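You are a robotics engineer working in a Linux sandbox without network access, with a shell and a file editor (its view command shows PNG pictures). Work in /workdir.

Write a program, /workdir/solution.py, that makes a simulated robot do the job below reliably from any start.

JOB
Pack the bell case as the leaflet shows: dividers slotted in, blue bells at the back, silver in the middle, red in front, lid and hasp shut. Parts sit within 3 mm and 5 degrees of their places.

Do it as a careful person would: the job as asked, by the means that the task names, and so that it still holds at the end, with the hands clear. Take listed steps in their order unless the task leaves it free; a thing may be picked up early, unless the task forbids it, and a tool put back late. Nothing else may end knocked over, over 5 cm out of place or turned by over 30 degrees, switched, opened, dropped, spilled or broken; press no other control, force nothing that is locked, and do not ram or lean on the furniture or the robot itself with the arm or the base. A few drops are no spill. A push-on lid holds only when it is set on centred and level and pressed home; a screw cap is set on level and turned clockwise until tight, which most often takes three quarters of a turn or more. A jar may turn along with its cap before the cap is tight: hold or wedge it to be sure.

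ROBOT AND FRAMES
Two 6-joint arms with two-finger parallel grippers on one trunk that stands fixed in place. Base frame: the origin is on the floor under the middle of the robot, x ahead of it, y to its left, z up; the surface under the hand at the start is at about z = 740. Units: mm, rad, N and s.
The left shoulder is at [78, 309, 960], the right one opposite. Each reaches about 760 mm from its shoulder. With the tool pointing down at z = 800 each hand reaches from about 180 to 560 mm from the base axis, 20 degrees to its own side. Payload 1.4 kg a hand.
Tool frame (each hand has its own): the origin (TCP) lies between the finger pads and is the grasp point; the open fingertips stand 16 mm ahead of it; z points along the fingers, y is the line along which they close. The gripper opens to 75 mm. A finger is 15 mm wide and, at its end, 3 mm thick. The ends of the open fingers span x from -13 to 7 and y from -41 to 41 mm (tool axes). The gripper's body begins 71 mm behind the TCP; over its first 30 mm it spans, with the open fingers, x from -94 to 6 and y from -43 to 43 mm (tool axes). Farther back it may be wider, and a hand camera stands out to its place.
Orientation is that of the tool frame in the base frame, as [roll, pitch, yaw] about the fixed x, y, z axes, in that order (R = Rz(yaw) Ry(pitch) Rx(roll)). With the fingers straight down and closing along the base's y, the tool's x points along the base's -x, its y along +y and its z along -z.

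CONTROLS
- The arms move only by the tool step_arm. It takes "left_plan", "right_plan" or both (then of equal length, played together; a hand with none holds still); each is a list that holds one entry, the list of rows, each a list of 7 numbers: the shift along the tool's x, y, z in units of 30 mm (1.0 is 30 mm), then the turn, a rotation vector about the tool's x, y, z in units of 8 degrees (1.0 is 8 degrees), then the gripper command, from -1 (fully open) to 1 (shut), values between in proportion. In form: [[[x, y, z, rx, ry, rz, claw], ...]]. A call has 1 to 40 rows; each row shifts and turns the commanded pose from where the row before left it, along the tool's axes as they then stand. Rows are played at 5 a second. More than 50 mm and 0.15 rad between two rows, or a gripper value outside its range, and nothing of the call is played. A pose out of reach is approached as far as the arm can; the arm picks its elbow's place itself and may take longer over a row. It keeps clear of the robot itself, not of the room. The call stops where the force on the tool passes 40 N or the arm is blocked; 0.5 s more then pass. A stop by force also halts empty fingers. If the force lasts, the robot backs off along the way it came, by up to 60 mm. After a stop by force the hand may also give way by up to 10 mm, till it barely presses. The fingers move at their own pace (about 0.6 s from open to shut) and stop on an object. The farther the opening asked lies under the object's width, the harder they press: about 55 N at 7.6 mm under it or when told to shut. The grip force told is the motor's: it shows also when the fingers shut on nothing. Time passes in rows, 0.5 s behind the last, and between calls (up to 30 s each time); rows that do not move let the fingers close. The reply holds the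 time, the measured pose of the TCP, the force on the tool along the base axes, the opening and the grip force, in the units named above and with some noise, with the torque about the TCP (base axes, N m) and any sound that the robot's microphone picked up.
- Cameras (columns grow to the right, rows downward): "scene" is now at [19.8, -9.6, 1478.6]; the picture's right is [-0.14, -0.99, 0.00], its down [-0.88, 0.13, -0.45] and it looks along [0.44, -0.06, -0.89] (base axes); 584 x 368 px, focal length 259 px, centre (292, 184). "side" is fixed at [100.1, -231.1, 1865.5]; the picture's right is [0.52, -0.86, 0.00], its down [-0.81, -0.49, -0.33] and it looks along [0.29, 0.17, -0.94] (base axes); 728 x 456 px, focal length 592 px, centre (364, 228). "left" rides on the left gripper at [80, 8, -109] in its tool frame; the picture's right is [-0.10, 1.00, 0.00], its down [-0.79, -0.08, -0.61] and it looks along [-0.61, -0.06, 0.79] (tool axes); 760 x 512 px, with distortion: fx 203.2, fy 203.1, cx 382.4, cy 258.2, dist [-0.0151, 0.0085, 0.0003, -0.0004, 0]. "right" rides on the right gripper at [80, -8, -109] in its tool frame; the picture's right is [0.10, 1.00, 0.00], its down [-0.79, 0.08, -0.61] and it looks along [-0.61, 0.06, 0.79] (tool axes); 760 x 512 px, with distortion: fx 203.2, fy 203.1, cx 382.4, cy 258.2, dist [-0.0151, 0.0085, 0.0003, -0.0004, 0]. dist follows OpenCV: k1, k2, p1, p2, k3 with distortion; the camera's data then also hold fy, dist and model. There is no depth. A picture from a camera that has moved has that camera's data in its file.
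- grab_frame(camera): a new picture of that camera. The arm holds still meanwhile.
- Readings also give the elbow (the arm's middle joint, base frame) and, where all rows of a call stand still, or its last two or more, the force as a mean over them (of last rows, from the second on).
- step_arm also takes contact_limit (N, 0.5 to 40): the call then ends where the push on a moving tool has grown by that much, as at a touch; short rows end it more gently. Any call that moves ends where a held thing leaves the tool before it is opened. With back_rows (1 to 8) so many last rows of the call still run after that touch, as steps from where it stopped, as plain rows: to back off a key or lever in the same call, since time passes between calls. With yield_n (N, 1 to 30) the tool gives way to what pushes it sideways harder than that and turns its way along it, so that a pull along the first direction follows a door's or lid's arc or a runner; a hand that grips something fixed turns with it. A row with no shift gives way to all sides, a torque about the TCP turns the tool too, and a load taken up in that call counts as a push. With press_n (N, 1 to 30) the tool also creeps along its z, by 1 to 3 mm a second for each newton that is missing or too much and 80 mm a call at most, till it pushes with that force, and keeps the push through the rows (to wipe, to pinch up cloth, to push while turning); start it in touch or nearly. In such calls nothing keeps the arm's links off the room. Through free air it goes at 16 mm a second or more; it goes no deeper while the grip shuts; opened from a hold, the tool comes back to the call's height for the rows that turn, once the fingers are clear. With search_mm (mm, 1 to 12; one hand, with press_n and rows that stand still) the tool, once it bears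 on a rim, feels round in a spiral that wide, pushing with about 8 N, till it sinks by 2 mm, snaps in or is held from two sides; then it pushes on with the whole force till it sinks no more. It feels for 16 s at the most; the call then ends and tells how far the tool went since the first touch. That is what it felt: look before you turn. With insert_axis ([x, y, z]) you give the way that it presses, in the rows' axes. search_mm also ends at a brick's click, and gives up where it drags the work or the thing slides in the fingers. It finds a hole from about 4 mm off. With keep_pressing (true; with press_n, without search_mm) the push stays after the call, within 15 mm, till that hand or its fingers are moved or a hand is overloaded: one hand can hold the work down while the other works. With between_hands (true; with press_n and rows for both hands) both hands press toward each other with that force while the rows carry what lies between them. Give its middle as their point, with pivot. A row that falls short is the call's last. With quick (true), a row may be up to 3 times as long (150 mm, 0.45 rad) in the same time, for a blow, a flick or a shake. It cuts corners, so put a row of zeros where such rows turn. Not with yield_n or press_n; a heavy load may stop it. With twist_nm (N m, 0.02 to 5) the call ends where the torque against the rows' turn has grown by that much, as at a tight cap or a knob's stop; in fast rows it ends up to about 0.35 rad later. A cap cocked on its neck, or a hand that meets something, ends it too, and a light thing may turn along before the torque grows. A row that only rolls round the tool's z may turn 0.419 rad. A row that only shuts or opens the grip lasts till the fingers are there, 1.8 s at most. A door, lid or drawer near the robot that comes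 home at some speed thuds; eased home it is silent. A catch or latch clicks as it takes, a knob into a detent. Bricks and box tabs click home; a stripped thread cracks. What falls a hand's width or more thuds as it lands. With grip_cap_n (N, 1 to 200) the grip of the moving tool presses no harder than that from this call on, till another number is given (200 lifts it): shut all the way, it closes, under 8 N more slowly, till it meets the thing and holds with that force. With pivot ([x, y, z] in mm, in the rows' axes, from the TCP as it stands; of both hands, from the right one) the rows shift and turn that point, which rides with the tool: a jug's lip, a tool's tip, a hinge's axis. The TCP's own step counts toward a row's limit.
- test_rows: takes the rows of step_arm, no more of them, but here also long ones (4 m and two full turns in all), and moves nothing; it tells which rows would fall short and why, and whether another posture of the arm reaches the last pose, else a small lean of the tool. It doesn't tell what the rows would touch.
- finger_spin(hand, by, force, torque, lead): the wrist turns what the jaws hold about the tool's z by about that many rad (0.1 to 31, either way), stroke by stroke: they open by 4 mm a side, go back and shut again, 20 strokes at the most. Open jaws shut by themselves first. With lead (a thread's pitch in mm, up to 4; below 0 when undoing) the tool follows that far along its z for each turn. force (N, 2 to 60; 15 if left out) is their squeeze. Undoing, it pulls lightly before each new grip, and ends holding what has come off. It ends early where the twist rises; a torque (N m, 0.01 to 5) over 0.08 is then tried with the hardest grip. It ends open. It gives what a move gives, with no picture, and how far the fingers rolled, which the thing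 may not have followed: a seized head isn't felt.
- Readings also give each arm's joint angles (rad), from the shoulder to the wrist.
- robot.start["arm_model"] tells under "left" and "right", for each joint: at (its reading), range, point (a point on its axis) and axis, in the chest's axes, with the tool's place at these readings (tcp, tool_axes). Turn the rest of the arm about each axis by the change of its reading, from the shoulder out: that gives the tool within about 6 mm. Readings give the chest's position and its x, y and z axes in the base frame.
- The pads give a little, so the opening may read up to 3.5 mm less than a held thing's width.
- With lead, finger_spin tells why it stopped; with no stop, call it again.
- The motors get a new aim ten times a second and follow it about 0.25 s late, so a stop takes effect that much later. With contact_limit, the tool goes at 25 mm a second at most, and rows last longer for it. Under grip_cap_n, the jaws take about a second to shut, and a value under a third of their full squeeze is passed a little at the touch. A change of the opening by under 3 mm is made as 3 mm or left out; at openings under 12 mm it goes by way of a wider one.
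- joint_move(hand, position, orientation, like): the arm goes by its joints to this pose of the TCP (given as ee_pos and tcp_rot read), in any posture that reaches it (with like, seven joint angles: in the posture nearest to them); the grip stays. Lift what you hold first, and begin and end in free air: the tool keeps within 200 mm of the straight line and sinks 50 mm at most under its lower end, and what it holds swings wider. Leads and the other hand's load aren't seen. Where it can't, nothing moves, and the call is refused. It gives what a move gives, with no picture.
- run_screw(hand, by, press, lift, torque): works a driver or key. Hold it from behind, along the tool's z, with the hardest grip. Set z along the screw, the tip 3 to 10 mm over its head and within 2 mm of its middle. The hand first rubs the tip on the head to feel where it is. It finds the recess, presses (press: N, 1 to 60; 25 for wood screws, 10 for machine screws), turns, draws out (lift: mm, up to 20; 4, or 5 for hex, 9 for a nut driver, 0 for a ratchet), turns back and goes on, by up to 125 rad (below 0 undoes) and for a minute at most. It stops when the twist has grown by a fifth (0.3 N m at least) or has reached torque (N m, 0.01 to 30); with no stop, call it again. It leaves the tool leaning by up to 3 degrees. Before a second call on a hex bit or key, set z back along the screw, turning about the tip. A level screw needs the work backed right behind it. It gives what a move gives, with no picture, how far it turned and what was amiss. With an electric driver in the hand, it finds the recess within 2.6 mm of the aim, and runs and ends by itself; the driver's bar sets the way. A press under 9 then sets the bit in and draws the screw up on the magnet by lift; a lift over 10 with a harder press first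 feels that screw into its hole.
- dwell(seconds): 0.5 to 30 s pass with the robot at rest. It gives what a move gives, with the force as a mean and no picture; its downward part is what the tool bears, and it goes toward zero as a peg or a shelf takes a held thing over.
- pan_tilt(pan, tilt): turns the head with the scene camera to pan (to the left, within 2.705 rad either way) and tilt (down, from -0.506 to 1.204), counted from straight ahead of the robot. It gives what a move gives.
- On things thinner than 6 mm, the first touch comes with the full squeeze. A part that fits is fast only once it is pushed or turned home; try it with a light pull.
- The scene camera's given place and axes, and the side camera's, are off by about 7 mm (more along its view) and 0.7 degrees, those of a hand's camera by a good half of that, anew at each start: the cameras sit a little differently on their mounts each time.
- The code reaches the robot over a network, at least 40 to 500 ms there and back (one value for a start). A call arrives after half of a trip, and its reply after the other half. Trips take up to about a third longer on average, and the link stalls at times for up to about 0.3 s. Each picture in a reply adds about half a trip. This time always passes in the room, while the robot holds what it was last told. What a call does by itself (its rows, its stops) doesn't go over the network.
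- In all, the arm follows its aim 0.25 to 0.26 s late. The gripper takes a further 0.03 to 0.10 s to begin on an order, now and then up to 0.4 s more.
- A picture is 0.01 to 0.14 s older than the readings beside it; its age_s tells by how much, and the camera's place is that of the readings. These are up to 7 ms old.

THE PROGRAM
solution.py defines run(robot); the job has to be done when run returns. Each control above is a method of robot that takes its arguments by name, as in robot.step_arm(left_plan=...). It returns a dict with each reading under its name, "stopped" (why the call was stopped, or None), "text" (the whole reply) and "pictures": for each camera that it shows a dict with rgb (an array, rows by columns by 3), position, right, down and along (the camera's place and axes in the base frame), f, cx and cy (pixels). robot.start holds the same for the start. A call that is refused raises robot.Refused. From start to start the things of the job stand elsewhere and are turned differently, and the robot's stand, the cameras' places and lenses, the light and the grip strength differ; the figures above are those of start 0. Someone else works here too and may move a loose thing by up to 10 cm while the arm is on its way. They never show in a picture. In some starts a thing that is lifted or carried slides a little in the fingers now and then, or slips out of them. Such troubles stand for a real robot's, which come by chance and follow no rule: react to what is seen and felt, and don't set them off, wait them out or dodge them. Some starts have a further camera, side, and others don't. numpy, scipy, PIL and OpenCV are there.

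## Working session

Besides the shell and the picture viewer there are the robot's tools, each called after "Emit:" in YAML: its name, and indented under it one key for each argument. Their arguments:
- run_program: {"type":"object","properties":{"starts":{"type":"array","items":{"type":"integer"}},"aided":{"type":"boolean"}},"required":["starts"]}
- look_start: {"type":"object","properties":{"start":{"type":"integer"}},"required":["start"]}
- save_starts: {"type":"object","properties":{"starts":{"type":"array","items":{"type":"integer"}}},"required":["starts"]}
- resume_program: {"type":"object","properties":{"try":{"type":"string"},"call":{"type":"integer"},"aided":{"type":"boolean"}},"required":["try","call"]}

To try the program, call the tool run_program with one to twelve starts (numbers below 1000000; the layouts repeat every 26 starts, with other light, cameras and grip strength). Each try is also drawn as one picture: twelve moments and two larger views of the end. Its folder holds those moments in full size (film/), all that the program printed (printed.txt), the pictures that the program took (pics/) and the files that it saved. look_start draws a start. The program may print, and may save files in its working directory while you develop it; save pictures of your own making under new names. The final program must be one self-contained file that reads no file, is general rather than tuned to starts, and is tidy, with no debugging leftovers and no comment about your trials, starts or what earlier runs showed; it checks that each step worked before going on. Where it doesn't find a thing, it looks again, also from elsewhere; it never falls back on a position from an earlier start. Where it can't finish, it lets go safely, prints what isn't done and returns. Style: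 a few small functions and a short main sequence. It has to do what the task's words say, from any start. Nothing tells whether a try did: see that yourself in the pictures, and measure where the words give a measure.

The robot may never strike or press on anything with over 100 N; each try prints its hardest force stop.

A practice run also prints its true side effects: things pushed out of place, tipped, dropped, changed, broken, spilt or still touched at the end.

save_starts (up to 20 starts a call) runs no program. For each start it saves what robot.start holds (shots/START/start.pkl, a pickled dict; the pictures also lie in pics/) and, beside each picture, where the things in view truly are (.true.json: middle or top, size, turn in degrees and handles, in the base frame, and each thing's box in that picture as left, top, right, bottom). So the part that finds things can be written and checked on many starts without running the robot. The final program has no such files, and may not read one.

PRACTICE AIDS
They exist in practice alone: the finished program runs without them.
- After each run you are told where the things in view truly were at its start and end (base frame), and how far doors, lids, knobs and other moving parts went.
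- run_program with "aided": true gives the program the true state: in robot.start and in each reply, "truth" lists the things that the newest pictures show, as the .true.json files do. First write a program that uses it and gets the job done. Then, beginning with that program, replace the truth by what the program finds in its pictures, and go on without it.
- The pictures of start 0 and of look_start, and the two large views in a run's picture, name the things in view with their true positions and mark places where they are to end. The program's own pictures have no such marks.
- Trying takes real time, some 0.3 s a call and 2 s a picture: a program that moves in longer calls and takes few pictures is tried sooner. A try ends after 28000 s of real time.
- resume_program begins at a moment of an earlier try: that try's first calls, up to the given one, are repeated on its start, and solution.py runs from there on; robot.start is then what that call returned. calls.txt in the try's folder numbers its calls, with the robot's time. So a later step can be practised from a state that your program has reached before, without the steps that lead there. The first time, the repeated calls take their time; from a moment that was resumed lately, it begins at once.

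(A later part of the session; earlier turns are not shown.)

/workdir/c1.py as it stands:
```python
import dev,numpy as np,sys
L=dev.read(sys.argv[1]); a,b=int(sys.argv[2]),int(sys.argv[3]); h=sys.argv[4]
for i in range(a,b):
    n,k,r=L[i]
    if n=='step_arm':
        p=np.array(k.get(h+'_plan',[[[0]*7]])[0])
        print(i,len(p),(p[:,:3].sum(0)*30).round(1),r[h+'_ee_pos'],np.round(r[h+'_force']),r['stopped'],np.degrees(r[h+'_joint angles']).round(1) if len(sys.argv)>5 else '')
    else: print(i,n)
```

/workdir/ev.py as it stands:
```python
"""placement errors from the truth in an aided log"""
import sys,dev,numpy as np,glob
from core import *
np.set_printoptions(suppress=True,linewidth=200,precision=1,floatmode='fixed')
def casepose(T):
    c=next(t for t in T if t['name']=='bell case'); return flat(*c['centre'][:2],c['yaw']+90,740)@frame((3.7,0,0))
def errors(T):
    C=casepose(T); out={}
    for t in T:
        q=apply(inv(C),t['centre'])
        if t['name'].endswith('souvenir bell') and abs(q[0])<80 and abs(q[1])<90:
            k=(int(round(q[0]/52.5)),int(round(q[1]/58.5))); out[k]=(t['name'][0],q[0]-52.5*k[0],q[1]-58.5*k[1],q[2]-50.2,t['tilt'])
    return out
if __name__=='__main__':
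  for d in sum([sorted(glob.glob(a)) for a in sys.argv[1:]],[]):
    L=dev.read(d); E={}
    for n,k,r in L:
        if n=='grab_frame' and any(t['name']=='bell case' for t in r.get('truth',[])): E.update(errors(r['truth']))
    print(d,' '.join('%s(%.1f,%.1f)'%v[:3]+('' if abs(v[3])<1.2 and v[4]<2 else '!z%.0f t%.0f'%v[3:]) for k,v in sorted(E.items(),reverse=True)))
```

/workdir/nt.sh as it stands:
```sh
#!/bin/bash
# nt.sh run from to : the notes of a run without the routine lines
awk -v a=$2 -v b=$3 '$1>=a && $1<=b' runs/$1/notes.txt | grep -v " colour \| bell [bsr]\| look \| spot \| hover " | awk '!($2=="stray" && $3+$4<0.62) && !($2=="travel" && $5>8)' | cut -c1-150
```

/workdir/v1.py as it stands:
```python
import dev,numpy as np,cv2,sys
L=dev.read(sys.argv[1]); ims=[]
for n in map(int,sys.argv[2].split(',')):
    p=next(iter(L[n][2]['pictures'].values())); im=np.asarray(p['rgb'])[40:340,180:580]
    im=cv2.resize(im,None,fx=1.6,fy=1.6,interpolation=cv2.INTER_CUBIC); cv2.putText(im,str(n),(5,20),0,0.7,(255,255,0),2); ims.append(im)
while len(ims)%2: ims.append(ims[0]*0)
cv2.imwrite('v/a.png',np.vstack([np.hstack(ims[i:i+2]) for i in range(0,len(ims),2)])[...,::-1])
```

Emit:
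run_program:
  starts: [28,29,15,42,18,46,47,22,23,25]
  aided: true

```text
start 28: the program ran to its end; ended at 2810 s after 1066 calls; force stops 0; side effects: none; picture: runs/037_start28/film.png
truly, at the start (base frame, mm): bell case middle [430.0, -28.0, 768.0], turned -83.0 degrees; long divider middle [462.0, 274.0, 767.0], turned -80.0 degrees; short divider middle [383.0, 261.0, 767.0], turned -80.0 degrees; long divider middle [423.0, 268.0, 767.0], turned -80.0 degrees; short divider middle [344.0, 254.0, 767.0], turned -80.0 degrees; blue souvenir bell middle [459.0, -286.0, 788.0], turned 92.0 degrees; blue souvenir bell middle [312.0, -366.0, 788.0], turned 92.0 degrees; blue souvenir bell middle [382.0, -214.0, 788.0], turned 92.0 degrees; silver souvenir bell middle [307.0, -216.0, 788.0], turned 92.0 degrees; silver souvenir bell middle [462.0, -361.0, 788.0], turned 92.0 degrees; silver souvenir bell middle [384.0, -289.0, 788.0], turned 92.0 degrees; red souvenir bell middle [387.0, -364.0, 788.0], turned 92.0 degrees; red souvenir bell middle [457.0, -211.0, 788.0], turned 92.0 degrees; red souvenir bell middle [309.0, -291.0, 788.0], turned 92.0 degrees; souvenir bell tray middle [384.0, -289.0, 747.0], turned -88.0 degrees; brass hasp middle [563.0, -11.0, 991.0], turned to 80.0 degrees (shut 0.0, open 100.0)
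truly, at the end (base frame, mm): bell case middle [424.0, -33.0, 768.0], turned -84.0 degrees; long divider middle [401.0, -36.0, 769.0], turned -84.0 degrees; short divider middle [430.0, -61.0, 769.0], turned 6.0 degrees; long divider middle [453.0, -30.0, 769.0], turned -84.0 degrees; short divider middle [424.0, -4.0, 769.0], turned 6.0 degrees; blue souvenir bell middle [464.0, -65.0, 790.0], turned -139.0 degrees; blue souvenir bell middle [480.0, -28.0, 790.0], turned 52.0 degrees; blue souvenir bell middle [474.0, 31.0, 790.0], turned 99.0 degrees; silver souvenir bell middle [307.0, -216.0, 788.0], turned 92.0 degrees; silver souvenir bell middle [462.0, -361.0, 788.0], turned 92.0 degrees; silver souvenir bell middle [384.0, -289.0, 788.0], turned 92.0 degrees; red souvenir bell middle [387.0, -364.0, 788.0], turned 92.0 degrees; red souvenir bell middle [457.0, -211.0, 788.0], turned 92.0 degrees; red souvenir bell middle [309.0, -291.0, 788.0], turned 92.0 degrees; souvenir bell tray middle [384.0, -289.0, 747.0], turned -88.0 degrees; divider tray middle [403.0, 264.0, 753.0], turned -81.0 degrees
truly, parts that move: brass hasp turns from 0 (shut) to 100 (open) degrees: 80 at the start, 80 to 80 on the way, 80 at the end; bell case lid turns from 0 (shut) to 100 (open) degrees: 100 at the start, 100 to 100 on the way, 100 at the end
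248 Trouble: stopped in row 5 (right hand): the held thing left the tool; the commanded pose is now the measured one
520 Trouble: a blue bell was not found
810 Trouble: the fingers missed a blue part
1056 Trouble: a blue bell lies where no hand can take it
1062 Trouble: a blue bell lies where no hand can take it
1066 Trouble: a blue bell lies where no hand can take it
Not done: blue bell, silver bell, silver bell, silver bell, red bell, red bell, red bell, lid, hasp

start 29: the program ran to its end; ended at 1218 s after 500 calls; force stops 0; side effects: none; picture: runs/037_start29/film.png
truly, at the start (base frame, mm): bell case middle [430.0, 127.0, 768.0], turned -111.0 degrees; long divider middle [465.0, 477.0, 767.0], turned -55.0 degrees; short divider middle [399.0, 432.0, 767.0], turned -55.0 degrees; long divider middle [432.0, 455.0, 767.0], turned -55.0 degrees; short divider middle [366.0, 409.0, 767.0], turned -55.0 degrees; blue souvenir bell middle [460.0, -140.0, 788.0], turned 90.0 degrees; blue souvenir bell middle [310.0, -215.0, 788.0], turned 90.0 degrees; blue souvenir bell middle [385.0, -65.0, 788.0], turned 90.0 degrees; silver souvenir bell middle [310.0, -65.0, 788.0], turned 90.0 degrees; silver souvenir bell middle [460.0, -215.0, 788.0], turned 90.0 degrees; silver souvenir bell middle [385.0, -140.0, 788.0], turned 90.0 degrees; red souvenir bell middle [385.0, -215.0, 788.0], turned 90.0 degrees; red souvenir bell middle [460.0, -65.0, 788.0], turned 90.0 degrees; red souvenir bell middle [306.0, -150.0, 788.0], turned -149.0 degrees; brass hasp middle [554.0, 78.0, 991.0], turned to 80.0 degrees (shut 0.0, open 100.0); bell case lid middle [558.0, 77.0, 877.0], turned to 100.0 degrees (shut 0.0, open 100.0)
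truly, at the end (base frame, mm): bell case middle [429.0, 127.0, 768.0], turned -111.0 degrees; long divider middle [457.0, 117.0, 769.0], turned 68.0 degrees; short divider middle [422.0, 99.0, 769.0], turned -22.0 degrees; long divider middle [408.0, 136.0, 769.0], turned -112.0 degrees; short divider middle [443.0, 153.0, 769.0], turned -21.0 degrees; blue souvenir bell middle [461.0, 52.0, 790.0], turned 139.0 degrees; blue souvenir bell middle [503.0, 160.0, 790.0], turned 128.0 degrees; blue souvenir bell middle [481.0, 108.0, 790.0], turned 117.0 degrees; silver souvenir bell middle [453.0, 181.0, 790.0], turned 92.0 degrees; silver souvenir bell middle [460.0, -215.0, 788.0], turned 90.0 degrees; silver souvenir bell middle [385.0, -140.0, 788.0], turned 90.0 degrees; red souvenir bell middle [385.0, -215.0, 788.0], turned 90.0 degrees; red souvenir bell middle [460.0, -65.0, 788.0], turned 90.0 degrees; red souvenir bell middle [306.0, -150.0, 788.0], turned -149.0 degrees; divider tray middle [415.0, 443.0, 753.0], turned -55.0 degrees; souvenir bell tray middle [385.0, -140.0, 747.0], turned -90.0 degrees
truly, parts that move: brass hasp turns from 0 (shut) to 100 (open) degrees: 80 at the start, 80 to 80 on the way, 80 at the end; bell case lid turns from 0 (shut) to 100 (open) degrees: 100 at the start, 100 to 100 on the way, 100 at the end
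292 Trouble: a silver part is not where it was put
483 Trouble: a silver bell lies where no hand can take it
488 Trouble: a silver bell lies where no hand can take it
492 Trouble: a silver bell lies where no hand can take it
496 Trouble: a silver bell lies where no hand can take it
500 Trouble: a silver bell lies where no hand can take it
Not done: silver bell, silver bell, silver bell, red bell, red bell, red bell, lid, hasp

start 15: the program ran to its end; ended at 903 s after 446 calls; force stops 0; side effects: none; picture: runs/037_start15/film.png
truly, at the start (base frame, mm): bell case middle [426.0, 119.0, 768.0], turned -85.0 degrees; long divider middle [472.0, 400.0, 767.0], turned -100.0 degrees; short divider middle [393.0, 413.0, 767.0], turned -100.0 degrees; long divider middle [433.0, 407.0, 767.0], turned -100.0 degrees; short divider middle [354.0, 420.0, 767.0], turned -100.0 degrees; blue souvenir bell middle [456.0, -127.0, 788.0], turned 90.0 degrees; blue souvenir bell middle [306.0, -203.0, 788.0], turned 90.0 degrees; blue souvenir bell middle [380.0, -53.0, 788.0], turned 90.0 degrees; silver souvenir bell middle [305.0, -53.0, 788.0], turned 90.0 degrees; silver souvenir bell middle [456.0, -202.0, 788.0], turned 90.0 degrees; silver souvenir bell middle [381.0, -128.0, 788.0], turned 90.0 degrees; red souvenir bell middle [381.0, -203.0, 788.0], turned 90.0 degrees; red souvenir bell middle [455.0, -52.0, 788.0], turned 90.0 degrees; red souvenir bell middle [306.0, -128.0, 788.0], turned 90.0 degrees; souvenir bell tray middle [381.0, -128.0, 747.0], turned -90.0 degrees; brass hasp middle [560.0, 130.0, 991.0], turned to 80.0 degrees (shut 0.0, open 100.0)
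truly, at the end (base frame, mm): bell case middle [427.0, 119.0, 768.0], turned -85.0 degrees; long divider middle [456.0, 121.0, 769.0], turned 95.0 degrees; short divider middle [432.0, 90.0, 769.0], turned -176.0 degrees; long divider middle [404.0, 117.0, 769.0], turned 95.0 degrees; short divider middle [427.0, 148.0, 769.0], turned -175.0 degrees; blue souvenir bell middle [487.0, 66.0, 790.0], turned 131.0 degrees; blue souvenir bell middle [478.0, 181.0, 790.0], turned 143.0 degrees; blue souvenir bell middle [482.0, 123.0, 790.0], turned 144.0 degrees; silver souvenir bell middle [431.0, 119.0, 790.0], turned 118.0 degrees; silver souvenir bell middle [427.0, 178.0, 790.0], turned 131.0 degrees; red souvenir bell middle [373.0, 174.0, 790.0], turned 110.0 degrees; red souvenir bell middle [384.0, 57.0, 790.0], turned 106.0 degrees; red souvenir bell middle [378.0, 114.0, 790.0], turned 80.0 degrees; divider tray middle [406.0, 412.0, 753.0], turned -100.0 degrees; souvenir bell tray middle [381.0, -128.0, 747.0], turned -90.0 degrees; brass hasp middle [342.0, 112.0, 783.0], turned to 0.0 degrees (shut 0.0, open 100.0)
truly, parts that move: brass hasp turns from 0 (shut) to 100 (open) degrees: 80 at the start, -0 to 80.1 on the way, 0 at the end; bell case lid turns from 0 (shut) to 100 (open) degrees: 100 at the start, -0 to 100 on the way, -0 at the end

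start 42: the program ran to its end; ended at 798 s after 544 calls; force stops 0; side effects: none; picture: runs/037_start42/film.png
truly, at the start (base frame, mm): bell case middle [455.0, 61.0, 768.0], turned -67.0 degrees; long divider middle [466.0, 355.0, 767.0], turned -73.0 degrees; short divider middle [390.0, 331.0, 767.0], turned -73.0 degrees; long divider middle [428.0, 343.0, 767.0], turned -73.0 degrees; short divider middle [352.0, 319.0, 767.0], turned -73.0 degrees; blue souvenir bell middle [460.0, -240.0, 788.0], turned 90.0 degrees; blue souvenir bell middle [310.0, -315.0, 788.0], turned 90.0 degrees; blue souvenir bell middle [385.0, -165.0, 788.0], turned 90.0 degrees; silver souvenir bell middle [310.0, -165.0, 788.0], turned 90.0 degrees; silver souvenir bell middle [460.0, -315.0, 788.0], turned 90.0 degrees; silver souvenir bell middle [385.0, -240.0, 788.0], turned 90.0 degrees; red souvenir bell middle [384.0, -324.0, 788.0], turned 93.0 degrees; red souvenir bell middle [460.0, -165.0, 788.0], turned 90.0 degrees; red souvenir bell middle [310.0, -240.0, 788.0], turned 90.0 degrees; souvenir bell tray middle [385.0, -240.0, 747.0], turned -90.0 degrees; brass hasp middle [578.0, 114.0, 991.0], turned to 80.0 degrees (shut 0.0, open 100.0)
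truly, at the end (base frame, mm): bell case middle [455.0, 61.0, 768.0], turned -67.0 degrees; long divider middle [435.0, 52.0, 769.0], turned -67.0 degrees; short divider middle [471.0, 35.0, 769.0], turned 23.0 degrees; long divider middle [483.0, 72.0, 769.0], turned -67.0 degrees; blue souvenir bell middle [532.0, 29.0, 790.0], turned 53.0 degrees; blue souvenir bell middle [507.0, 83.0, 790.0], turned 77.0 degrees; blue souvenir bell middle [484.0, 136.0, 790.0], turned 148.0 degrees; silver souvenir bell middle [483.0, 8.0, 790.0], turned 136.0 degrees; silver souvenir bell middle [436.0, 117.0, 790.0], turned 124.0 degrees; red souvenir bell middle [388.0, 94.0, 790.0], turned 116.0 degrees; red souvenir bell middle [435.0, -12.0, 790.0], turned 135.0 degrees; red souvenir bell middle [411.0, 41.0, 790.0], turned 110.0 degrees; divider tray middle [409.0, 337.0, 753.0], turned -73.0 degrees; souvenir bell tray middle [385.0, -240.0, 747.0], turned -90.0 degrees
truly, parts that move: brass hasp turns from 0 (shut) to 100 (open) degrees: 80 at the start, -0 to 80.2 on the way, -0 at the end; bell case lid turns from 0 (shut) to 100 (open) degrees: 100 at the start, -0 to 100 on the way, -0 at the end

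start 18: the program ran to its end; ended at 936 s after 507 calls; force stops 0; side effects: none; picture: runs/037_start18/film.png
truly, at the start (base frame, mm): bell case middle [476.0, 93.0, 768.0], turned -77.0 degrees; long divider middle [518.0, 415.0, 767.0], turned -76.0 degrees; short divider middle [441.0, 396.0, 767.0], turned -76.0 degrees; long divider middle [479.0, 405.0, 767.0], turned -76.0 degrees; short divider middle [402.0, 386.0, 767.0], turned -76.0 degrees; blue souvenir bell middle [509.0, -185.0, 788.0], turned 88.0 degrees; blue souvenir bell middle [357.0, -255.0, 788.0], turned 88.0 degrees; blue souvenir bell middle [437.0, -107.0, 788.0], turned 88.0 degrees; silver souvenir bell middle [362.0, -105.0, 788.0], turned 88.0 degrees; silver souvenir bell middle [507.0, -260.0, 788.0], turned 88.0 degrees; silver souvenir bell middle [434.0, -182.0, 788.0], turned 88.0 degrees; red souvenir bell middle [432.0, -257.0, 788.0], turned 88.0 degrees; red souvenir bell middle [512.0, -110.0, 788.0], turned 88.0 degrees; red souvenir bell middle [359.0, -180.0, 788.0], turned 88.0 degrees; brass hasp middle [607.0, 122.0, 991.0], turned to 80.0 degrees (shut 0.0, open 100.0); bell case lid middle [611.0, 123.0, 877.0], turned to 100.0 degrees (shut 0.0, open 100.0)
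truly, at the end (base frame, mm): bell case middle [476.0, 93.0, 768.0], turned -77.0 degrees; long divider middle [505.0, 100.0, 769.0], turned 103.0 degrees; short divider middle [486.0, 65.0, 769.0], turned -168.0 degrees; long divider middle [454.0, 88.0, 769.0], turned 102.0 degrees; short divider middle [474.0, 122.0, 769.0], turned -168.0 degrees; blue souvenir bell middle [543.0, 49.0, 790.0], turned 173.0 degrees; blue souvenir bell middle [531.0, 106.0, 790.0], turned 148.0 degrees; blue souvenir bell middle [519.0, 163.0, 790.0], turned 136.0 degrees; silver souvenir bell middle [468.0, 151.0, 790.0], turned 113.0 degrees; silver souvenir bell middle [492.0, 36.0, 790.0], turned 125.0 degrees; silver souvenir bell middle [480.0, 94.0, 790.0], turned 113.0 degrees; red souvenir bell middle [429.0, 82.0, 790.0], turned 137.0 degrees; red souvenir bell middle [416.0, 139.0, 790.0], turned 125.0 degrees; red souvenir bell middle [442.0, 26.0, 790.0], turned 114.0 degrees; divider tray middle [456.0, 400.0, 753.0], turned -76.0 degrees; souvenir bell tray middle [434.0, -182.0, 747.0], turned -92.0 degrees
truly, parts that move: brass hasp turns from 0 (shut) to 100 (open) degrees: 80 at the start, 0 to 80.1 on the way, 0 at the end; bell case lid turns from 0 (shut) to 100 (open) degrees: 100 at the start, -0 to 100 on the way, -0 at the end

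start 46: the program ran to its end; ended at 742 s after 513 calls; force stops 0; side effects: none; picture: runs/037_start46/film.png
truly, at the start (base frame, mm): bell case middle [408.0, -9.0, 768.0], turned -110.0 degrees; long divider middle [472.0, 270.0, 767.0], turned -83.0 degrees; short divider middle [392.0, 261.0, 767.0], turned -83.0 degrees; long divider middle [432.0, 266.0, 767.0], turned -83.0 degrees; short divider middle [353.0, 256.0, 767.0], turned -83.0 degrees; blue souvenir bell middle [460.0, -290.0, 788.0], turned 90.0 degrees; blue souvenir bell middle [310.0, -365.0, 788.0], turned 90.0 degrees; blue souvenir bell middle [385.0, -215.0, 788.0], turned 90.0 degrees; silver souvenir bell middle [310.0, -215.0, 788.0], turned 90.0 degrees; silver souvenir bell middle [460.0, -365.0, 788.0], turned 90.0 degrees; silver souvenir bell middle [385.0, -290.0, 788.0], turned 90.0 degrees; red souvenir bell middle [385.0, -365.0, 788.0], turned 90.0 degrees; red souvenir bell middle [460.0, -215.0, 788.0], turned 90.0 degrees; red souvenir bell middle [310.0, -290.0, 788.0], turned 90.0 degrees; souvenir bell tray middle [385.0, -290.0, 747.0], turned -90.0 degrees; brass hasp middle [534.0, -55.0, 991.0], turned to 80.0 degrees (shut 0.0, open 100.0)
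truly, at the end (base frame, mm): bell case middle [408.0, -9.0, 768.0], turned -110.0 degrees; long divider middle [436.0, -19.0, 769.0], turned -110.0 degrees; short divider middle [401.0, -38.0, 769.0], turned -20.0 degrees; long divider middle [387.0, -1.0, 769.0], turned -110.0 degrees; short divider middle [422.0, 17.0, 769.0], turned -20.0 degrees; blue souvenir bell middle [441.0, -83.0, 790.0], turned 144.0 degrees; blue souvenir bell middle [460.0, -28.0, 790.0], turned 120.0 degrees; blue souvenir bell middle [480.0, 27.0, 790.0], turned 71.0 degrees; silver souvenir bell middle [412.0, -10.0, 790.0], turned 96.0 degrees; silver souvenir bell middle [393.0, -65.0, 790.0], turned 120.0 degrees; silver souvenir bell middle [431.0, 44.0, 790.0], turned 140.0 degrees; red souvenir bell middle [382.0, 63.0, 790.0], turned 144.0 degrees; red souvenir bell middle [344.0, -48.0, 790.0], turned 95.0 degrees; red souvenir bell middle [362.0, 8.0, 790.0], turned 116.0 degrees; souvenir bell tray middle [385.0, -290.0, 747.0], turned -90.0 degrees; divider tray middle [415.0, 264.0, 753.0], turned -83.0 degrees
truly, parts that move: brass hasp turns from 0 (shut) to 100 (open) degrees: 80 at the start, -0 to 80.5 on the way, 0 at the end; bell case lid turns from 0 (shut) to 100 (open) degrees: 100 at the start, -0 to 100 on the way, -0 at the end

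start 47: the program ran to its end; ended at 886 s after 473 calls; force stops 0; side effects: none; picture: runs/037_start47/film.png
truly, at the start (base frame, mm): bell case middle [348.0, 118.0, 768.0], turned -89.0 degrees; long divider middle [410.0, 402.0, 767.0], turned -85.0 degrees; short divider middle [331.0, 395.0, 767.0], turned -85.0 degrees; long divider middle [371.0, 398.0, 767.0], turned -85.0 degrees; short divider middle [291.0, 392.0, 767.0], turned -85.0 degrees; blue souvenir bell middle [420.0, -168.0, 788.0], turned 91.0 degrees; blue souvenir bell middle [271.0, -246.0, 788.0], turned 91.0 degrees; blue souvenir bell middle [343.0, -95.0, 788.0], turned 91.0 degrees; silver souvenir bell middle [268.0, -96.0, 788.0], turned 91.0 degrees; silver souvenir bell middle [421.0, -243.0, 788.0], turned 91.0 degrees; silver souvenir bell middle [345.0, -170.0, 788.0], turned 91.0 degrees; red souvenir bell middle [346.0, -245.0, 788.0], turned 91.0 degrees; red souvenir bell middle [418.0, -93.0, 788.0], turned 91.0 degrees; red souvenir bell middle [270.0, -171.0, 788.0], turned 91.0 degrees; brass hasp middle [482.0, 121.0, 991.0], turned to 80.0 degrees (shut 0.0, open 100.0); bell case lid middle [486.0, 121.0, 877.0], turned to 100.0 degrees (shut 0.0, open 100.0)
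truly, at the end (base frame, mm): bell case middle [349.0, 118.0, 768.0], turned -89.0 degrees; long divider middle [379.0, 119.0, 769.0], turned 91.0 degrees; short divider middle [353.0, 89.0, 769.0], turned -179.0 degrees; long divider middle [326.0, 118.0, 769.0], turned 91.0 degrees; short divider middle [352.0, 148.0, 769.0], turned -179.0 degrees; blue souvenir bell middle [408.0, 61.0, 790.0], turned 33.0 degrees; blue souvenir bell middle [405.0, 119.0, 790.0], turned 32.0 degrees; blue souvenir bell middle [403.0, 177.0, 790.0], turned 141.0 degrees; silver souvenir bell middle [352.0, 118.0, 790.0], turned 57.0 degrees; silver souvenir bell middle [353.0, 60.0, 790.0], turned 117.0 degrees; silver souvenir bell middle [352.0, 177.0, 790.0], turned 143.0 degrees; red souvenir bell middle [301.0, 116.0, 790.0], turned 116.0 degrees; red souvenir bell middle [301.0, 59.0, 790.0], turned 152.0 degrees; red souvenir bell middle [299.0, 174.0, 790.0], turned 81.0 degrees; divider tray middle [344.0, 397.0, 753.0], turned -85.0 degrees; bell case lid middle [352.0, 118.0, 828.0], turned to -0.0 degrees (shut 0.0, open 100.0)
truly, parts that move: brass hasp turns from 0 (shut) to 100 (open) degrees: 80 at the start, 2.4 to 80.1 on the way, 2.4 at the end; bell case lid turns from 0 (shut) to 100 (open) degrees: 100 at the start, -0 to 100 on the way, -0 at the end

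start 22: the program ran to its end; ended at 739 s after 476 calls; force stops 0; side effects: none; picture: runs/037_start22/film.png
truly, at the start (base frame, mm): bell case middle [412.0, -24.0, 768.0], turned -93.0 degrees; long divider middle [456.0, 249.0, 767.0], turned -89.0 degrees; short divider middle [376.0, 248.0, 767.0], turned -89.0 degrees; long divider middle [416.0, 248.0, 767.0], turned -89.0 degrees; short divider middle [336.0, 248.0, 767.0], turned -89.0 degrees; blue souvenir bell middle [460.0, -290.0, 788.0], turned 90.0 degrees; blue souvenir bell middle [310.0, -365.0, 788.0], turned 90.0 degrees; blue souvenir bell middle [385.0, -215.0, 788.0], turned 90.0 degrees; silver souvenir bell middle [310.0, -215.0, 788.0], turned 90.0 degrees; silver souvenir bell middle [460.0, -365.0, 788.0], turned 90.0 degrees; silver souvenir bell middle [385.0, -290.0, 788.0], turned 90.0 degrees; red souvenir bell middle [385.0, -365.0, 788.0], turned 90.0 degrees; red souvenir bell middle [460.0, -215.0, 788.0], turned 90.0 degrees; red souvenir bell middle [310.0, -290.0, 788.0], turned 90.0 degrees; souvenir bell tray middle [385.0, -290.0, 747.0], turned -90.0 degrees; brass hasp middle [546.0, -30.0, 991.0], turned to 80.0 degrees (shut 0.0, open 100.0)
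truly, at the end (base frame, mm): bell case middle [412.0, -24.0, 768.0], turned -93.0 degrees; long divider middle [442.0, -25.0, 769.0], turned -93.0 degrees; short divider middle [415.0, -54.0, 769.0], turned -3.0 degrees; long divider middle [390.0, -23.0, 769.0], turned -93.0 degrees; short divider middle [417.0, 5.0, 769.0], turned -3.0 degrees; blue souvenir bell middle [467.0, -85.0, 790.0], turned 159.0 degrees; blue souvenir bell middle [467.0, -27.0, 790.0], turned 160.0 degrees; silver souvenir bell middle [417.0, -24.0, 790.0], turned 52.0 degrees; silver souvenir bell middle [414.0, -83.0, 790.0], turned 123.0 degrees; silver souvenir bell middle [419.0, 34.0, 790.0], turned 64.0 degrees; red souvenir bell middle [364.0, -23.0, 790.0], turned 124.0 degrees; red souvenir bell middle [362.0, -79.0, 790.0], turned 111.0 degrees; red souvenir bell middle [367.0, 36.0, 790.0], turned 4.0 degrees; souvenir bell tray middle [385.0, -290.0, 747.0], turned -90.0 degrees; divider tray middle [396.0, 248.0, 753.0], turned -90.0 degrees; bell case leaflet middle [635.0, -334.0, 873.0], turned -93.0 degrees
truly, parts that move: brass hasp turns from 0 (shut) to 100 (open) degrees: 80 at the start, 1.5 to 80 on the way, 1.5 at the end; bell case lid turns from 0 (shut) to 100 (open) degrees: 100 at the start, -0 to 100 on the way, -0 at the end

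start 23: the program ran to its end; ended at 1000 s after 532 calls; force stops 0; side effects: none; picture: runs/037_start23/film.png
truly, at the start (base frame, mm): bell case middle [403.0, 73.0, 768.0], turned -79.0 degrees; long divider middle [422.0, 407.0, 767.0], turned -82.0 degrees; short divider middle [343.0, 396.0, 767.0], turned -82.0 degrees; long divider middle [382.0, 402.0, 767.0], turned -82.0 degrees; short divider middle [303.0, 390.0, 767.0], turned -82.0 degrees; blue souvenir bell middle [416.0, -193.0, 788.0], turned 90.0 degrees; blue souvenir bell middle [266.0, -267.0, 788.0], turned 90.0 degrees; blue souvenir bell middle [342.0, -117.0, 788.0], turned 90.0 degrees; silver souvenir bell middle [267.0, -117.0, 788.0], turned 90.0 degrees; silver souvenir bell middle [433.0, -287.0, 788.0], turned -29.0 degrees; silver souvenir bell middle [341.0, -192.0, 788.0], turned 90.0 degrees; red souvenir bell middle [341.0, -267.0, 788.0], turned 90.0 degrees; red souvenir bell middle [417.0, -118.0, 788.0], turned 90.0 degrees; red souvenir bell middle [266.0, -192.0, 788.0], turned 90.0 degrees; brass hasp middle [534.0, 99.0, 991.0], turned to 80.0 degrees (shut 0.0, open 100.0); souvenir bell tray middle [341.0, -193.0, 747.0], turned -90.0 degrees
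truly, at the end (base frame, mm): bell case middle [403.0, 73.0, 768.0], turned -79.0 degrees; long divider middle [381.0, 69.0, 769.0], turned 101.0 degrees; short divider middle [412.0, 45.0, 769.0], turned -169.0 degrees; long divider middle [432.0, 79.0, 769.0], turned 101.0 degrees; short divider middle [400.0, 102.0, 769.0], turned -169.0 degrees; blue souvenir bell middle [469.0, 28.0, 790.0], turned 148.0 degrees; blue souvenir bell middle [446.0, 142.0, 790.0], turned 28.0 degrees; blue souvenir bell middle [458.0, 84.0, 790.0], turned 159.0 degrees; silver souvenir bell middle [407.0, 75.0, 790.0], turned 67.0 degrees; silver souvenir bell middle [419.0, 17.0, 790.0], turned -6.0 degrees; silver souvenir bell middle [396.0, 132.0, 790.0], turned 86.0 degrees; red souvenir bell middle [356.0, 64.0, 790.0], turned 112.0 degrees; red souvenir bell middle [367.0, 7.0, 790.0], turned 123.0 degrees; red souvenir bell middle [343.0, 122.0, 790.0], turned 89.0 degrees; divider tray middle [362.0, 399.0, 753.0], turned -81.0 degrees; souvenir bell tray middle [341.0, -193.0, 747.0], turned -90.0 degrees
truly, parts that move: brass hasp turns from 0 (shut) to 100 (open) degrees: 80 at the start, 2.2 to 80.1 on the way, 2.2 at the end; bell case lid turns from 0 (shut) to 100 (open) degrees: 100 at the start, -0 to 100 on the way, -0 at the end

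start 25: the program ran to its end; ended at 1182 s after 609 calls; force stops 0; side effects: none; picture: runs/037_start25/film.png
truly, at the start (base frame, mm): bell case middle [437.0, 84.0, 768.0], turned -89.0 degrees; long divider middle [465.0, 318.0, 767.0], turned -108.0 degrees; short divider middle [389.0, 343.0, 767.0], turned -108.0 degrees; long divider middle [427.0, 330.0, 767.0], turned -108.0 degrees; short divider middle [351.0, 355.0, 767.0], turned -108.0 degrees; blue souvenir bell middle [469.0, -230.0, 788.0], turned 91.0 degrees; blue souvenir bell middle [320.0, -309.0, 788.0], turned 91.0 degrees; blue souvenir bell middle [392.0, -157.0, 788.0], turned 91.0 degrees; silver souvenir bell middle [317.0, -159.0, 788.0], turned 91.0 degrees; silver souvenir bell middle [470.0, -305.0, 788.0], turned 91.0 degrees; silver souvenir bell middle [394.0, -232.0, 788.0], turned 91.0 degrees; red souvenir bell middle [395.0, -307.0, 788.0], turned 91.0 degrees; red souvenir bell middle [467.0, -155.0, 788.0], turned 91.0 degrees; red souvenir bell middle [319.0, -234.0, 788.0], turned 91.0 degrees; souvenir bell tray middle [394.0, -232.0, 747.0], turned -89.0 degrees; brass hasp middle [571.0, 87.0, 991.0], turned to 80.0 degrees (shut 0.0, open 100.0)
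truly, at the end (base frame, mm): bell case middle [438.0, 84.0, 768.0], turned -89.0 degrees; long divider middle [467.0, 84.0, 769.0], turned 91.0 degrees; short divider middle [442.0, 55.0, 769.0], turned -179.0 degrees; long divider middle [415.0, 83.0, 769.0], turned 91.0 degrees; short divider middle [440.0, 113.0, 769.0], turned -179.0 degrees; blue souvenir bell middle [495.0, 26.0, 790.0], turned 162.0 degrees; blue souvenir bell middle [494.0, 85.0, 790.0], turned 163.0 degrees; blue souvenir bell middle [492.0, 143.0, 790.0], turned 126.0 degrees; silver souvenir bell middle [442.0, 84.0, 790.0], turned 69.0 degrees; silver souvenir bell middle [443.0, 26.0, 790.0], turned 127.0 degrees; silver souvenir bell middle [441.0, 143.0, 790.0], turned 151.0 degrees; red souvenir bell middle [391.0, 25.0, 790.0], turned 129.0 degrees; red souvenir bell middle [388.0, 143.0, 790.0], turned 113.0 degrees; red souvenir bell middle [390.0, 83.0, 790.0], turned 79.0 degrees; divider tray middle [407.0, 337.0, 753.0], turned -108.0 degrees; souvenir bell tray middle [394.0, -232.0, 747.0], turned -89.0 degrees
truly, parts that move: brass hasp turns from 0 (shut) to 100 (open) degrees: 80 at the start, 0 to 80 on the way, 0 at the end; bell case lid turns from 0 (shut) to 100 (open) degrees: 100 at the start, -0 to 100 on the way, -0 at the end
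357 Trouble: stopped in row 7 (right hand): the held thing left the tool; the commanded pose is now the measured one
```

```bash
cd /workdir; python3 ev.py 'runs/037*' 2>&1 | cut -c1-260; ./nt.sh 037_start29 270 330 | cut -c1-130
```

```text
runs/037_start15 b(0.0,-1.2) b(-1.1,-0.8) b(-1.0,0.5) s(1.4,0.3) s(0.3,-0.3) s(-1.9,-0.9) r(-0.2,1.0) r(-0.4,-0.7) r(0.6,0.5)
runs/037_start18 b(1.4,0.0) b(0.3,0.3) b(-0.8,0.6) s(1.6,-0.2) s(0.4,0.1) s(-0.9,-0.6) r(0.7,-0.2) r(0.5,-0.1) r(0.6,0.9)
runs/037_start22 b(-0.2,0.5) b(-1.1,-0.1) b(1.9,0.5) s(0.3,-0.2) s(1.3,0.3) s(1.4,-0.3) r(0.7,-0.9) r(0.8,-1.5) r(1.7,1.0)
runs/037_start23 b(-0.8,1.0) b(-0.1,0.3) b(0.0,1.7) s(0.7,0.8) s(0.6,1.2) s(1.3,0.5) r(-0.7,1.0) r(0.9,0.1) r(0.9,0.6)
runs/037_start25 b(-1.2,-0.5) b(-0.2,0.0) b(-0.2,-0.5) s(0.3,0.4) s(0.3,-0.1) s(0.3,0.4) r(-0.2,1.4) r(0.8,-0.2) r(0.8,0.3)
runs/037_start28 b(0.2,-0.1) b(0.0,-0.9) b(-19.8,22.5)!z-0 t53
runs/037_start29 b(1.1,-1.2) b(-0.8,0.9) b(0.6,-0.1) s(-0.6,0.5)
runs/037_start42 b(-0.2,-0.8) b(0.3,-0.1) b(2.2,-1.0) s(0.7,0.5) s(2.6,-0.5) s(1.4,-1.2) r(0.0,-1.9) r(0.5,-1.2) r(1.9,-0.9)
runs/037_start46 b(-0.9,-0.0) b(-0.8,-0.1) b(0.1,0.2) s(-0.2,-0.8) s(0.4,0.4) s(1.4,0.7) r(-0.3,0.3) r(-0.2,0.2) r(2.0,-0.0)
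runs/037_start47 b(-1.2,-0.5) b(-0.2,0.0) b(1.8,0.5) s(0.3,0.4) s(-0.7,-0.1) s(-0.7,0.4) r(-0.2,-1.6) r(0.8,-1.2) r(-0.2,0.3)
272 measure blue 0.54 [0.6 0.1 0.0 0.0 0.0 0.0]
272 put blue [0.6 0.1 0.0 0.0 0.0 0.0] 1.89
272 plan right -6.52 24 40
272 plan left 11.98 -60 24
275 measure silver 0.38 [0.3 0.4 0.0 0.0 0.0 0.0]
277 measure silver 0.42 [0.8 1.1 0.6 0.0 0.0 0.0]
280 grip 11.20 [-0.2 -0.1 -0.9  0.2 -0.1 -0.0]
283 measure silver 0.41 [ 0.4  0.0  0.4  0.1 -0.2  0.0]
285 measure silver 0.44 [ 0.2 -0.1 -0.1 -0.1 -0.0  0.0]
292 measure silver 0.23 [-1.1  0.0  0.0  0.0  0.0  0.0]
292 TROUBLE a silver part is not where it was put
302 measure bell 0.26 [-0.9 -2.6  0.3 -8.9 -0.7  0.0]
302 stray 0.46 0.26 [456.2 178.2 790.8] 8.89
302 measure bell 0.09 [-1.9  7.0 -0.3 -8.7  2.1  0.0]
302 measure bell 0.14 [-2.8 -3.5 -0.2  5.1 -3.5  0.0]
302 measure bell 0.26 [-3.7  6.3 -0.5 -8.3  6.4  0.0]
302 measure bell 0.20 [-0.3  3.5 -0.8  1.3  0.2  0.0]
302 measure bell 0.18 [-3.9  1.5 -0.4  2.0 -4.8  0.0]
302 measure bell 0.21 [-1.1  2.2 -0.4  2.9  0.8  0.0]
302 measure bell 0.30 [ 3.6  2.4 -0.5 -3.7  1.0  0.0]
302 stray 0.43 0.30 [439.1 175.3 792.6] 13.47
302 measure bell 0.16 [ 4.5  3.7 -0.9  4.3  0.7  0.0]
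302 measure bell 0.09 [-2.1 -1.6  0.3 -3.9  3.7  0.0]
302 measure bell 0.17 [-5.6  0.2 -2.0 -4.2 -3.9  0.0]
302 measure bell 0.16 [-1.2  0.5  1.6  4.3  7.1  0.0]
302 measure bell 0.16 [ 4.6 -1.5 -0.5 -1.8  2.6  0.0]
302 measure bell 0.07 [ 0.3 -0.3  0.4  1.2 -3.3  0.0]
302 measure bell 0.26 [-0.9 -2.6 -0.7 -5.2 -2.2  0.0]
302 measure bell 0.15 [ 2.3 -2.7  0.1 -0.3 -3.5  0.0]
302 measure bell 0.18 [-0.7 -0.1  0.4  0.7  0.2  0.0]
302 measure bell 0.30 [-3.0  6.9 -1.3 -4.6  0.9  0.0]
302 stray 0.35 0.30 [450.0 162.4 795.1] 39.11
302 measure bell 0.20 [-1.2 -0.1  0.1  2.2  0.2  0.0]
302 measure bell 0.25 [ 1.2  2.8  0.8  0.8 -0.5  0.0]
302 measure bell 0.16 [-0.4  1.9 -0.5 -1.6  1.5  0.0]
302 measure bell 0.13 [-4.0 -3.0 -0.5  9.9  1.6  0.0]
302 measure bell 0.29 [ 0.6 -3.7  0.1  2.0 -0.8  0.0]
302 measure bell 0.18 [-2.3 -1.5 -1.0  6.0 -3.5  0.0]
302 measure bell 0.23 [-2.5  1.0 -0.7 -1.0  2.0  0.0]
302 measure bell 0.34 [-1.2  2.1 -1.2  0.4  6.8  0.0]
302 stray 0.28 0.34 [475.6 152.6 794.0] 44.79
302 measure bell 0.36 [-0.9 -0.9 -1.8  0.2  1.1  0.0]
302 stray 0.36 0.36 [466.7 158.4 804.8] 101.11
302 measure bell 0.41 [ 3.4  1.6 -0.8  0.4  8.6  0.0]
302 stray 0.33 0.41 [497.7  92.4 800.4] 108.58
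302 measure bell 0.24 [-1.6  2.7 -1.6  4.5 -0.8  0.0]
302 measure bell 0.26 [-2.4  0.5 -3.2  1.3 10.8  0.0]
302 measure bell 0.32 [ 1.3 -1.6  0.5 -2.6  7.1  0.0]
302 measure bell 0.00 [0.0 0.0 0.0 0.0 0.0 0.0]
302 measure bell 0.00 [-0.6  1.1 -0.5  1.6  0.7  0.0]
302 measure bell 0.25 [ 0.7  1.1  0.0 -2.3 -0.8  0.0]
302 measure bell 0.00 [0.0 0.0 0.0 0.0 0.0 0.0]
302 measure bell 0.34 [ 0.1 -4.1  8.3 -0.6  2.6  0.0]
304 measure bell 0.37 [ 1.7  4.4  0.0 -5.7  1.8  0.0]
306 measure bell 0.22 [ 4.1 -1.2 -0.4  5.8  1.1  0.0]
308 measure bell 0.25 [ 1.6 -0.9  0.0 -1.5  2.8  0.0]
308 confirm silver [37.2 21.6 25.2] [432.5 178.8 790.3] 19.40 True
310 measure bell 0.30 [-1.0  6.4  2.6 -7.1  0.5  0.0]
314 measure bell 0.27 [ 1.1 -2.5 -0.2 -0.2  1.4  0.0]
318 measure bell 0.20 [-1.5  1.4 -0.0 -1.1 -3.7  0.0]
318 confirm red [30.0 27.1 19.6] [503.2  90.4 801.0] 106.55 True
322 measure bell 0.37 [-7.8 -2.9 -3.0 -4.1  7.4  0.0]
324 measure bell 0.32 [1.4 3.6 1.3 8.1 1.3 0.0]
326 measure bell 0.34 [-1.8  3.6 -0.9  2.6  0.9  0.0]
326 confirm silver [37.2 31.8 33.6] [448.1 182.1 787.6] 9.08 True
328 measure bell 0.44 [-7.7 -2.3 -1.8 -2.3  2.1  0.0]
328 stray 0.50 0.44 [446.3 178.6 788.7] 3.11
328 measure bell 0.09 [-2.3  0.0  0.2  0.8 -1.1  0.0]
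328 measure bell 0.24 [-3.5  3.3 -2.1 -4.8 -4.5  0.0]
328 measure bell 0.33 [-3.3  1.2 -1.5  0.1  0.9  0.0]
328 stray 0.31 0.33 [467.7  89.8 789.0] 0.93
328 measure bell 0.09 [-3.2 -2.0 -0.2  1.1 -2.1  0.0]
328 measure bell 0.14 [3.3 3.3 0.1 3.8 9.0 0.0]
328 measure bell 0.14 [-6.0  6.1 -1.7 -7.8 -5.1  0.0]
328 measure bell 0.17 [-2.1  3.9 -2.1 -0.6  1.2  0.0]
328 measure bell 0.31 [ 3.8 -0.3  1.2  2.9 -4.0  0.0]
328 stray 0.42 0.31 [440.9 178.1 794.3] 8.49
328 measure bell 0.22 [-0.9 -4.7 -0.6  4.2 -7.5  0.0]
328 stray 0.41 0.22 [427.4 144.1 793.4] 6.13
328 measure bell 0.08 [ 2.4  0.1  0.3 -7.3 -1.5  0.0]
328 measure bell 0.18 [ 1.2  1.5  0.2  2.6 -1.3  0.0]
328 measure bell 0.13 [-3.5 -3.3 -0.4  7.1 -0.7  0.0]
328 measure bell 0.15 [ 2.8  0.3  0.4 -2.8 -5.5  0.0]
328 measure bell 0.03 [ 0.2 -1.0  0.8 -0.4 -0.2  0.0]
328 measure bell 0.12 [ -5.6   4.9  -0.4 -11.0  -0.3   0.0]
328 measure bell 0.17 [-0.9  0.2  0.7  1.5 -1.6  0.0]
328 measure bell 0.27 [  0.3   4.4   0.1   4.2 -10.5   0.0]
328 measure bell 0.27 [ 1.5  1.8  1.0 -4.1 -5.1  0.0]
328 measure bell 0.32 [ 0.7 -1.9  2.0 -4.3 -3.0  0.0]
328 stray 0.34 0.32 [431.5 184.4 795.3] 35.21
328 measure bell 0.14 [ 4.3  0.1  1.2 -2.5 -7.4  0.0]
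328 measure bell 0.22 [-2.3 -1.0 -1.6  4.6 -3.6  0.0]
328 measure bell 0.21 [ 2.9  6.7 -0.3 -5.8  3.3  0.0]
328 measure bell 0.18 [ 4.4  3.9  2.3 -8.0 -8.6  0.0]
328 measure bell 0.23 [-0.3  2.7 -0.1  6.4  3.8  0.0]
328 measure bell 0.16 [-5.9  0.2 -3.8 -7.5 -6.6  0.0]
328 measure bell 0.22 [-2.5 -4.4  3.9 -3.8 -1.5  0.0]
328 measure bell 0.30 [-1.2  3.0 -3.0 -6.3  6.9  0.0]
328 stray 0.34 0.30 [463.9 153.5 805.3] 106.79
328 measure bell 0.20 [-1.5  2.4  1.8  7.5  9.5  0.0]
328 measure bell 0.24 [-1.2  1.8 -0.3  5.1  0.9  0.0]
328 measure bell 0.29 [-2.3 -0.4  0.5  0.3  5.2  0.0]
328 measure bell 0.00 [-2.6  1.4  2.8  2.7  3.6  0.0]
328 measure bell 0.26 [-3.0 -0.1 -0.2 -0.7  4.1  0.0]
328 measure bell 0.27 [-6.6  0.7 -2.5  0.6  7.6  0.0]
328 measure bell 0.25 [-3.0 -0.1  0.1 -9.4 -3.2  0.0]
328 measure bell 0.24 [-0.7  1.2 -0.3  4.1  3.6  0.0]
328 measure bell 0.14 [ 0.4 -2.5  3.6 -5.9  3.2  0.0]
328 measure bell 0.24 [ 0.9  1.4  3.7 -3.9 -4.8  0.0]
330 measure bell 0.38 [ 0.2 -3.2  0.1 -3.2  1.4  0.0]
```

```bash
cd /workdir && python3 v1.py runs/037_start29 292,302,304,328; cp v/a.png v/b.png; ./nt.sh 037_start28 235 262 | grep -v "measure bell" | cut -c1-130; ./nt.sh 037_start28 262 1070 | grep -v "measure bell\|stray" | awk '!($2=="confirm" && ($0 ~ /\[1[0-9]\.[0-9]\]/))' | cut -c1-110 | awk 'NR<14 || /TROUBLE|stand|grip|aside/'; python3 c1.py runs/037_start28 240 250 right
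```

```text
239 measure blue 0.25 [ 0.3  0.0 -1.9  0.1 -0.1  0.0]
241 measure blue 0.28 [-0.2 -0.1  0.3 -0.1 -0.0  0.0]
248 TROUBLE stopped in row 5 (right hand): the held thing left the tool; the commanded pose is now the measured one
258 stray 0.31 0.45 [ 436.3 -111.4  794.4] 7.96
258 stray 0.48 0.30 [478.1 -96.4 792.5] 40.86
258 stray 0.32 0.42 [507.9  19.2 800.0] 38.86
258 stray 0.34 0.43 [503.9  -6.4 802.0] 117.02
258 stray 0.34 0.35 [494.5 -67.0 806.8] 110.22
258 stray 0.33 0.33 [437.8  35.6 805.1] 111.80
258 stray 0.30 0.34 [550.2  25.3 750.6] 101.55
258 stray 0.30 0.39 [449.2 -26.5 802.0] 102.10
258 stray 0.29 0.37 [ 482.8 -220.2  760.6] 96.04
270 confirm blue [36.5 36.1 34.3] [472.7 -96.1 791.6] 36.94 False
278 confirm silver [31.1 36.8 20.5] [505.4  -7.1 800.7] 113.40 True
294 confirm silver [43.3 35.7 25.4] [506.0 -10.2 805.1] 115.11 True
302 confirm red [31.9 27.2 26.6] [502.2 -48.0 811.9] 114.03 True
312 confirm silver [37.1 29.8  0.0] [516.1 -63.9 805.3] 109.47 True
324 confirm blue [52.0 46.4 53.5] [473.2 -75.5 788.1] 55.56 False
334 confirm blue [23.7 29.1 36.9] [490.1  -5.3 810.0] 107.00 True
340 confirm red [37.1 23.3 24.8] [504.6  36.9 793.7] 112.02 True
348 confirm silver [29.6 29.1 11.9] [396.8 -71.0 804.0] 142.81 False
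354 confirm red [29.7 25.6 23.3] [398.9 -27.3 808.7] 123.87 True
360 confirm silver [31.1 22.9 28.9] [427.8 -12.2 813.9] 109.04 True
368 confirm silver [29.8 28.2 23.4] [394.6 -61.7 807.6] 96.01 True
378 confirm silver [25.0 28.8 26.6] [ 454.5 -112.6  802.9] 108.07 True
520 TROUBLE a blue bell was not found
800 stand right 5.69 -168 14 70 0
810 grip 0.00 [ 0.9 -0.1  0.9  1.6  0.6 -0.2]
810 TROUBLE the fingers missed a blue part
1056 stand right -2.43 -12 14 70 0
1056 stand right -2.43 -12 14 70 6
1056 stand right -11.78 -12 0 22 0
1056 stand right -7.12 -48 65 22 6
1056 TROUBLE a blue bell lies where no hand can take it
1062 stand right -2.43 -12 14 70 0
1062 stand right -2.43 -12 14 70 6
1062 stand right -11.78 -12 0 22 0
1062 stand right -7.12 -48 65 22 6
1062 TROUBLE a blue bell lies where no hand can take it
1066 stand right -2.43 -12 14 70 0
1066 stand right -2.43 -12 14 70 6
1066 stand right -11.78 -12 0 22 0
1066 stand right -7.12 -48 65 22 6
1066 TROUBLE a blue bell lies where no hand can take it
240 6 [25.8 -1.4 30.7] [496.0, -77.9, 877.8] [-1.  1.  1.] None 
241 grab_frame
242 4 [5.2 0.  5.1] [495.4, -78.1, 870.2] [0. 1. 1.] None 
243 6 [23.5 -0.8 31.3] [498.6, -78.5, 838.6] [0. 0. 3.] None 
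244 5 [7.1 0.2 6.5] [504.6, -78.4, 839.1] [0. 2. 5.] None 
245 6 [11.9 -1.7  2.9] [509.9, -76.1, 839.3] [0. 1. 7.] None 
246 7 [16.5 -5.7 -0.8] [506.1, -77.2, 838.6] [ 0. -1.  9.] None 
247 7 [16.2 -5.7 -0.9] [500.6, -75.7, 837.7] [ 1. -1. 10.] None 
248 7 [14.3 -6.6  0.2] [471.1, -81.6, 802.0] [-0. -1.  0.] stopped in row 5 (right hand): the held thing left the tool; the commanded pose is now the measured one 
249 1 [0 0 0] [471.1, -81.6, 802.0] [-0.  0.  0.] None 
```

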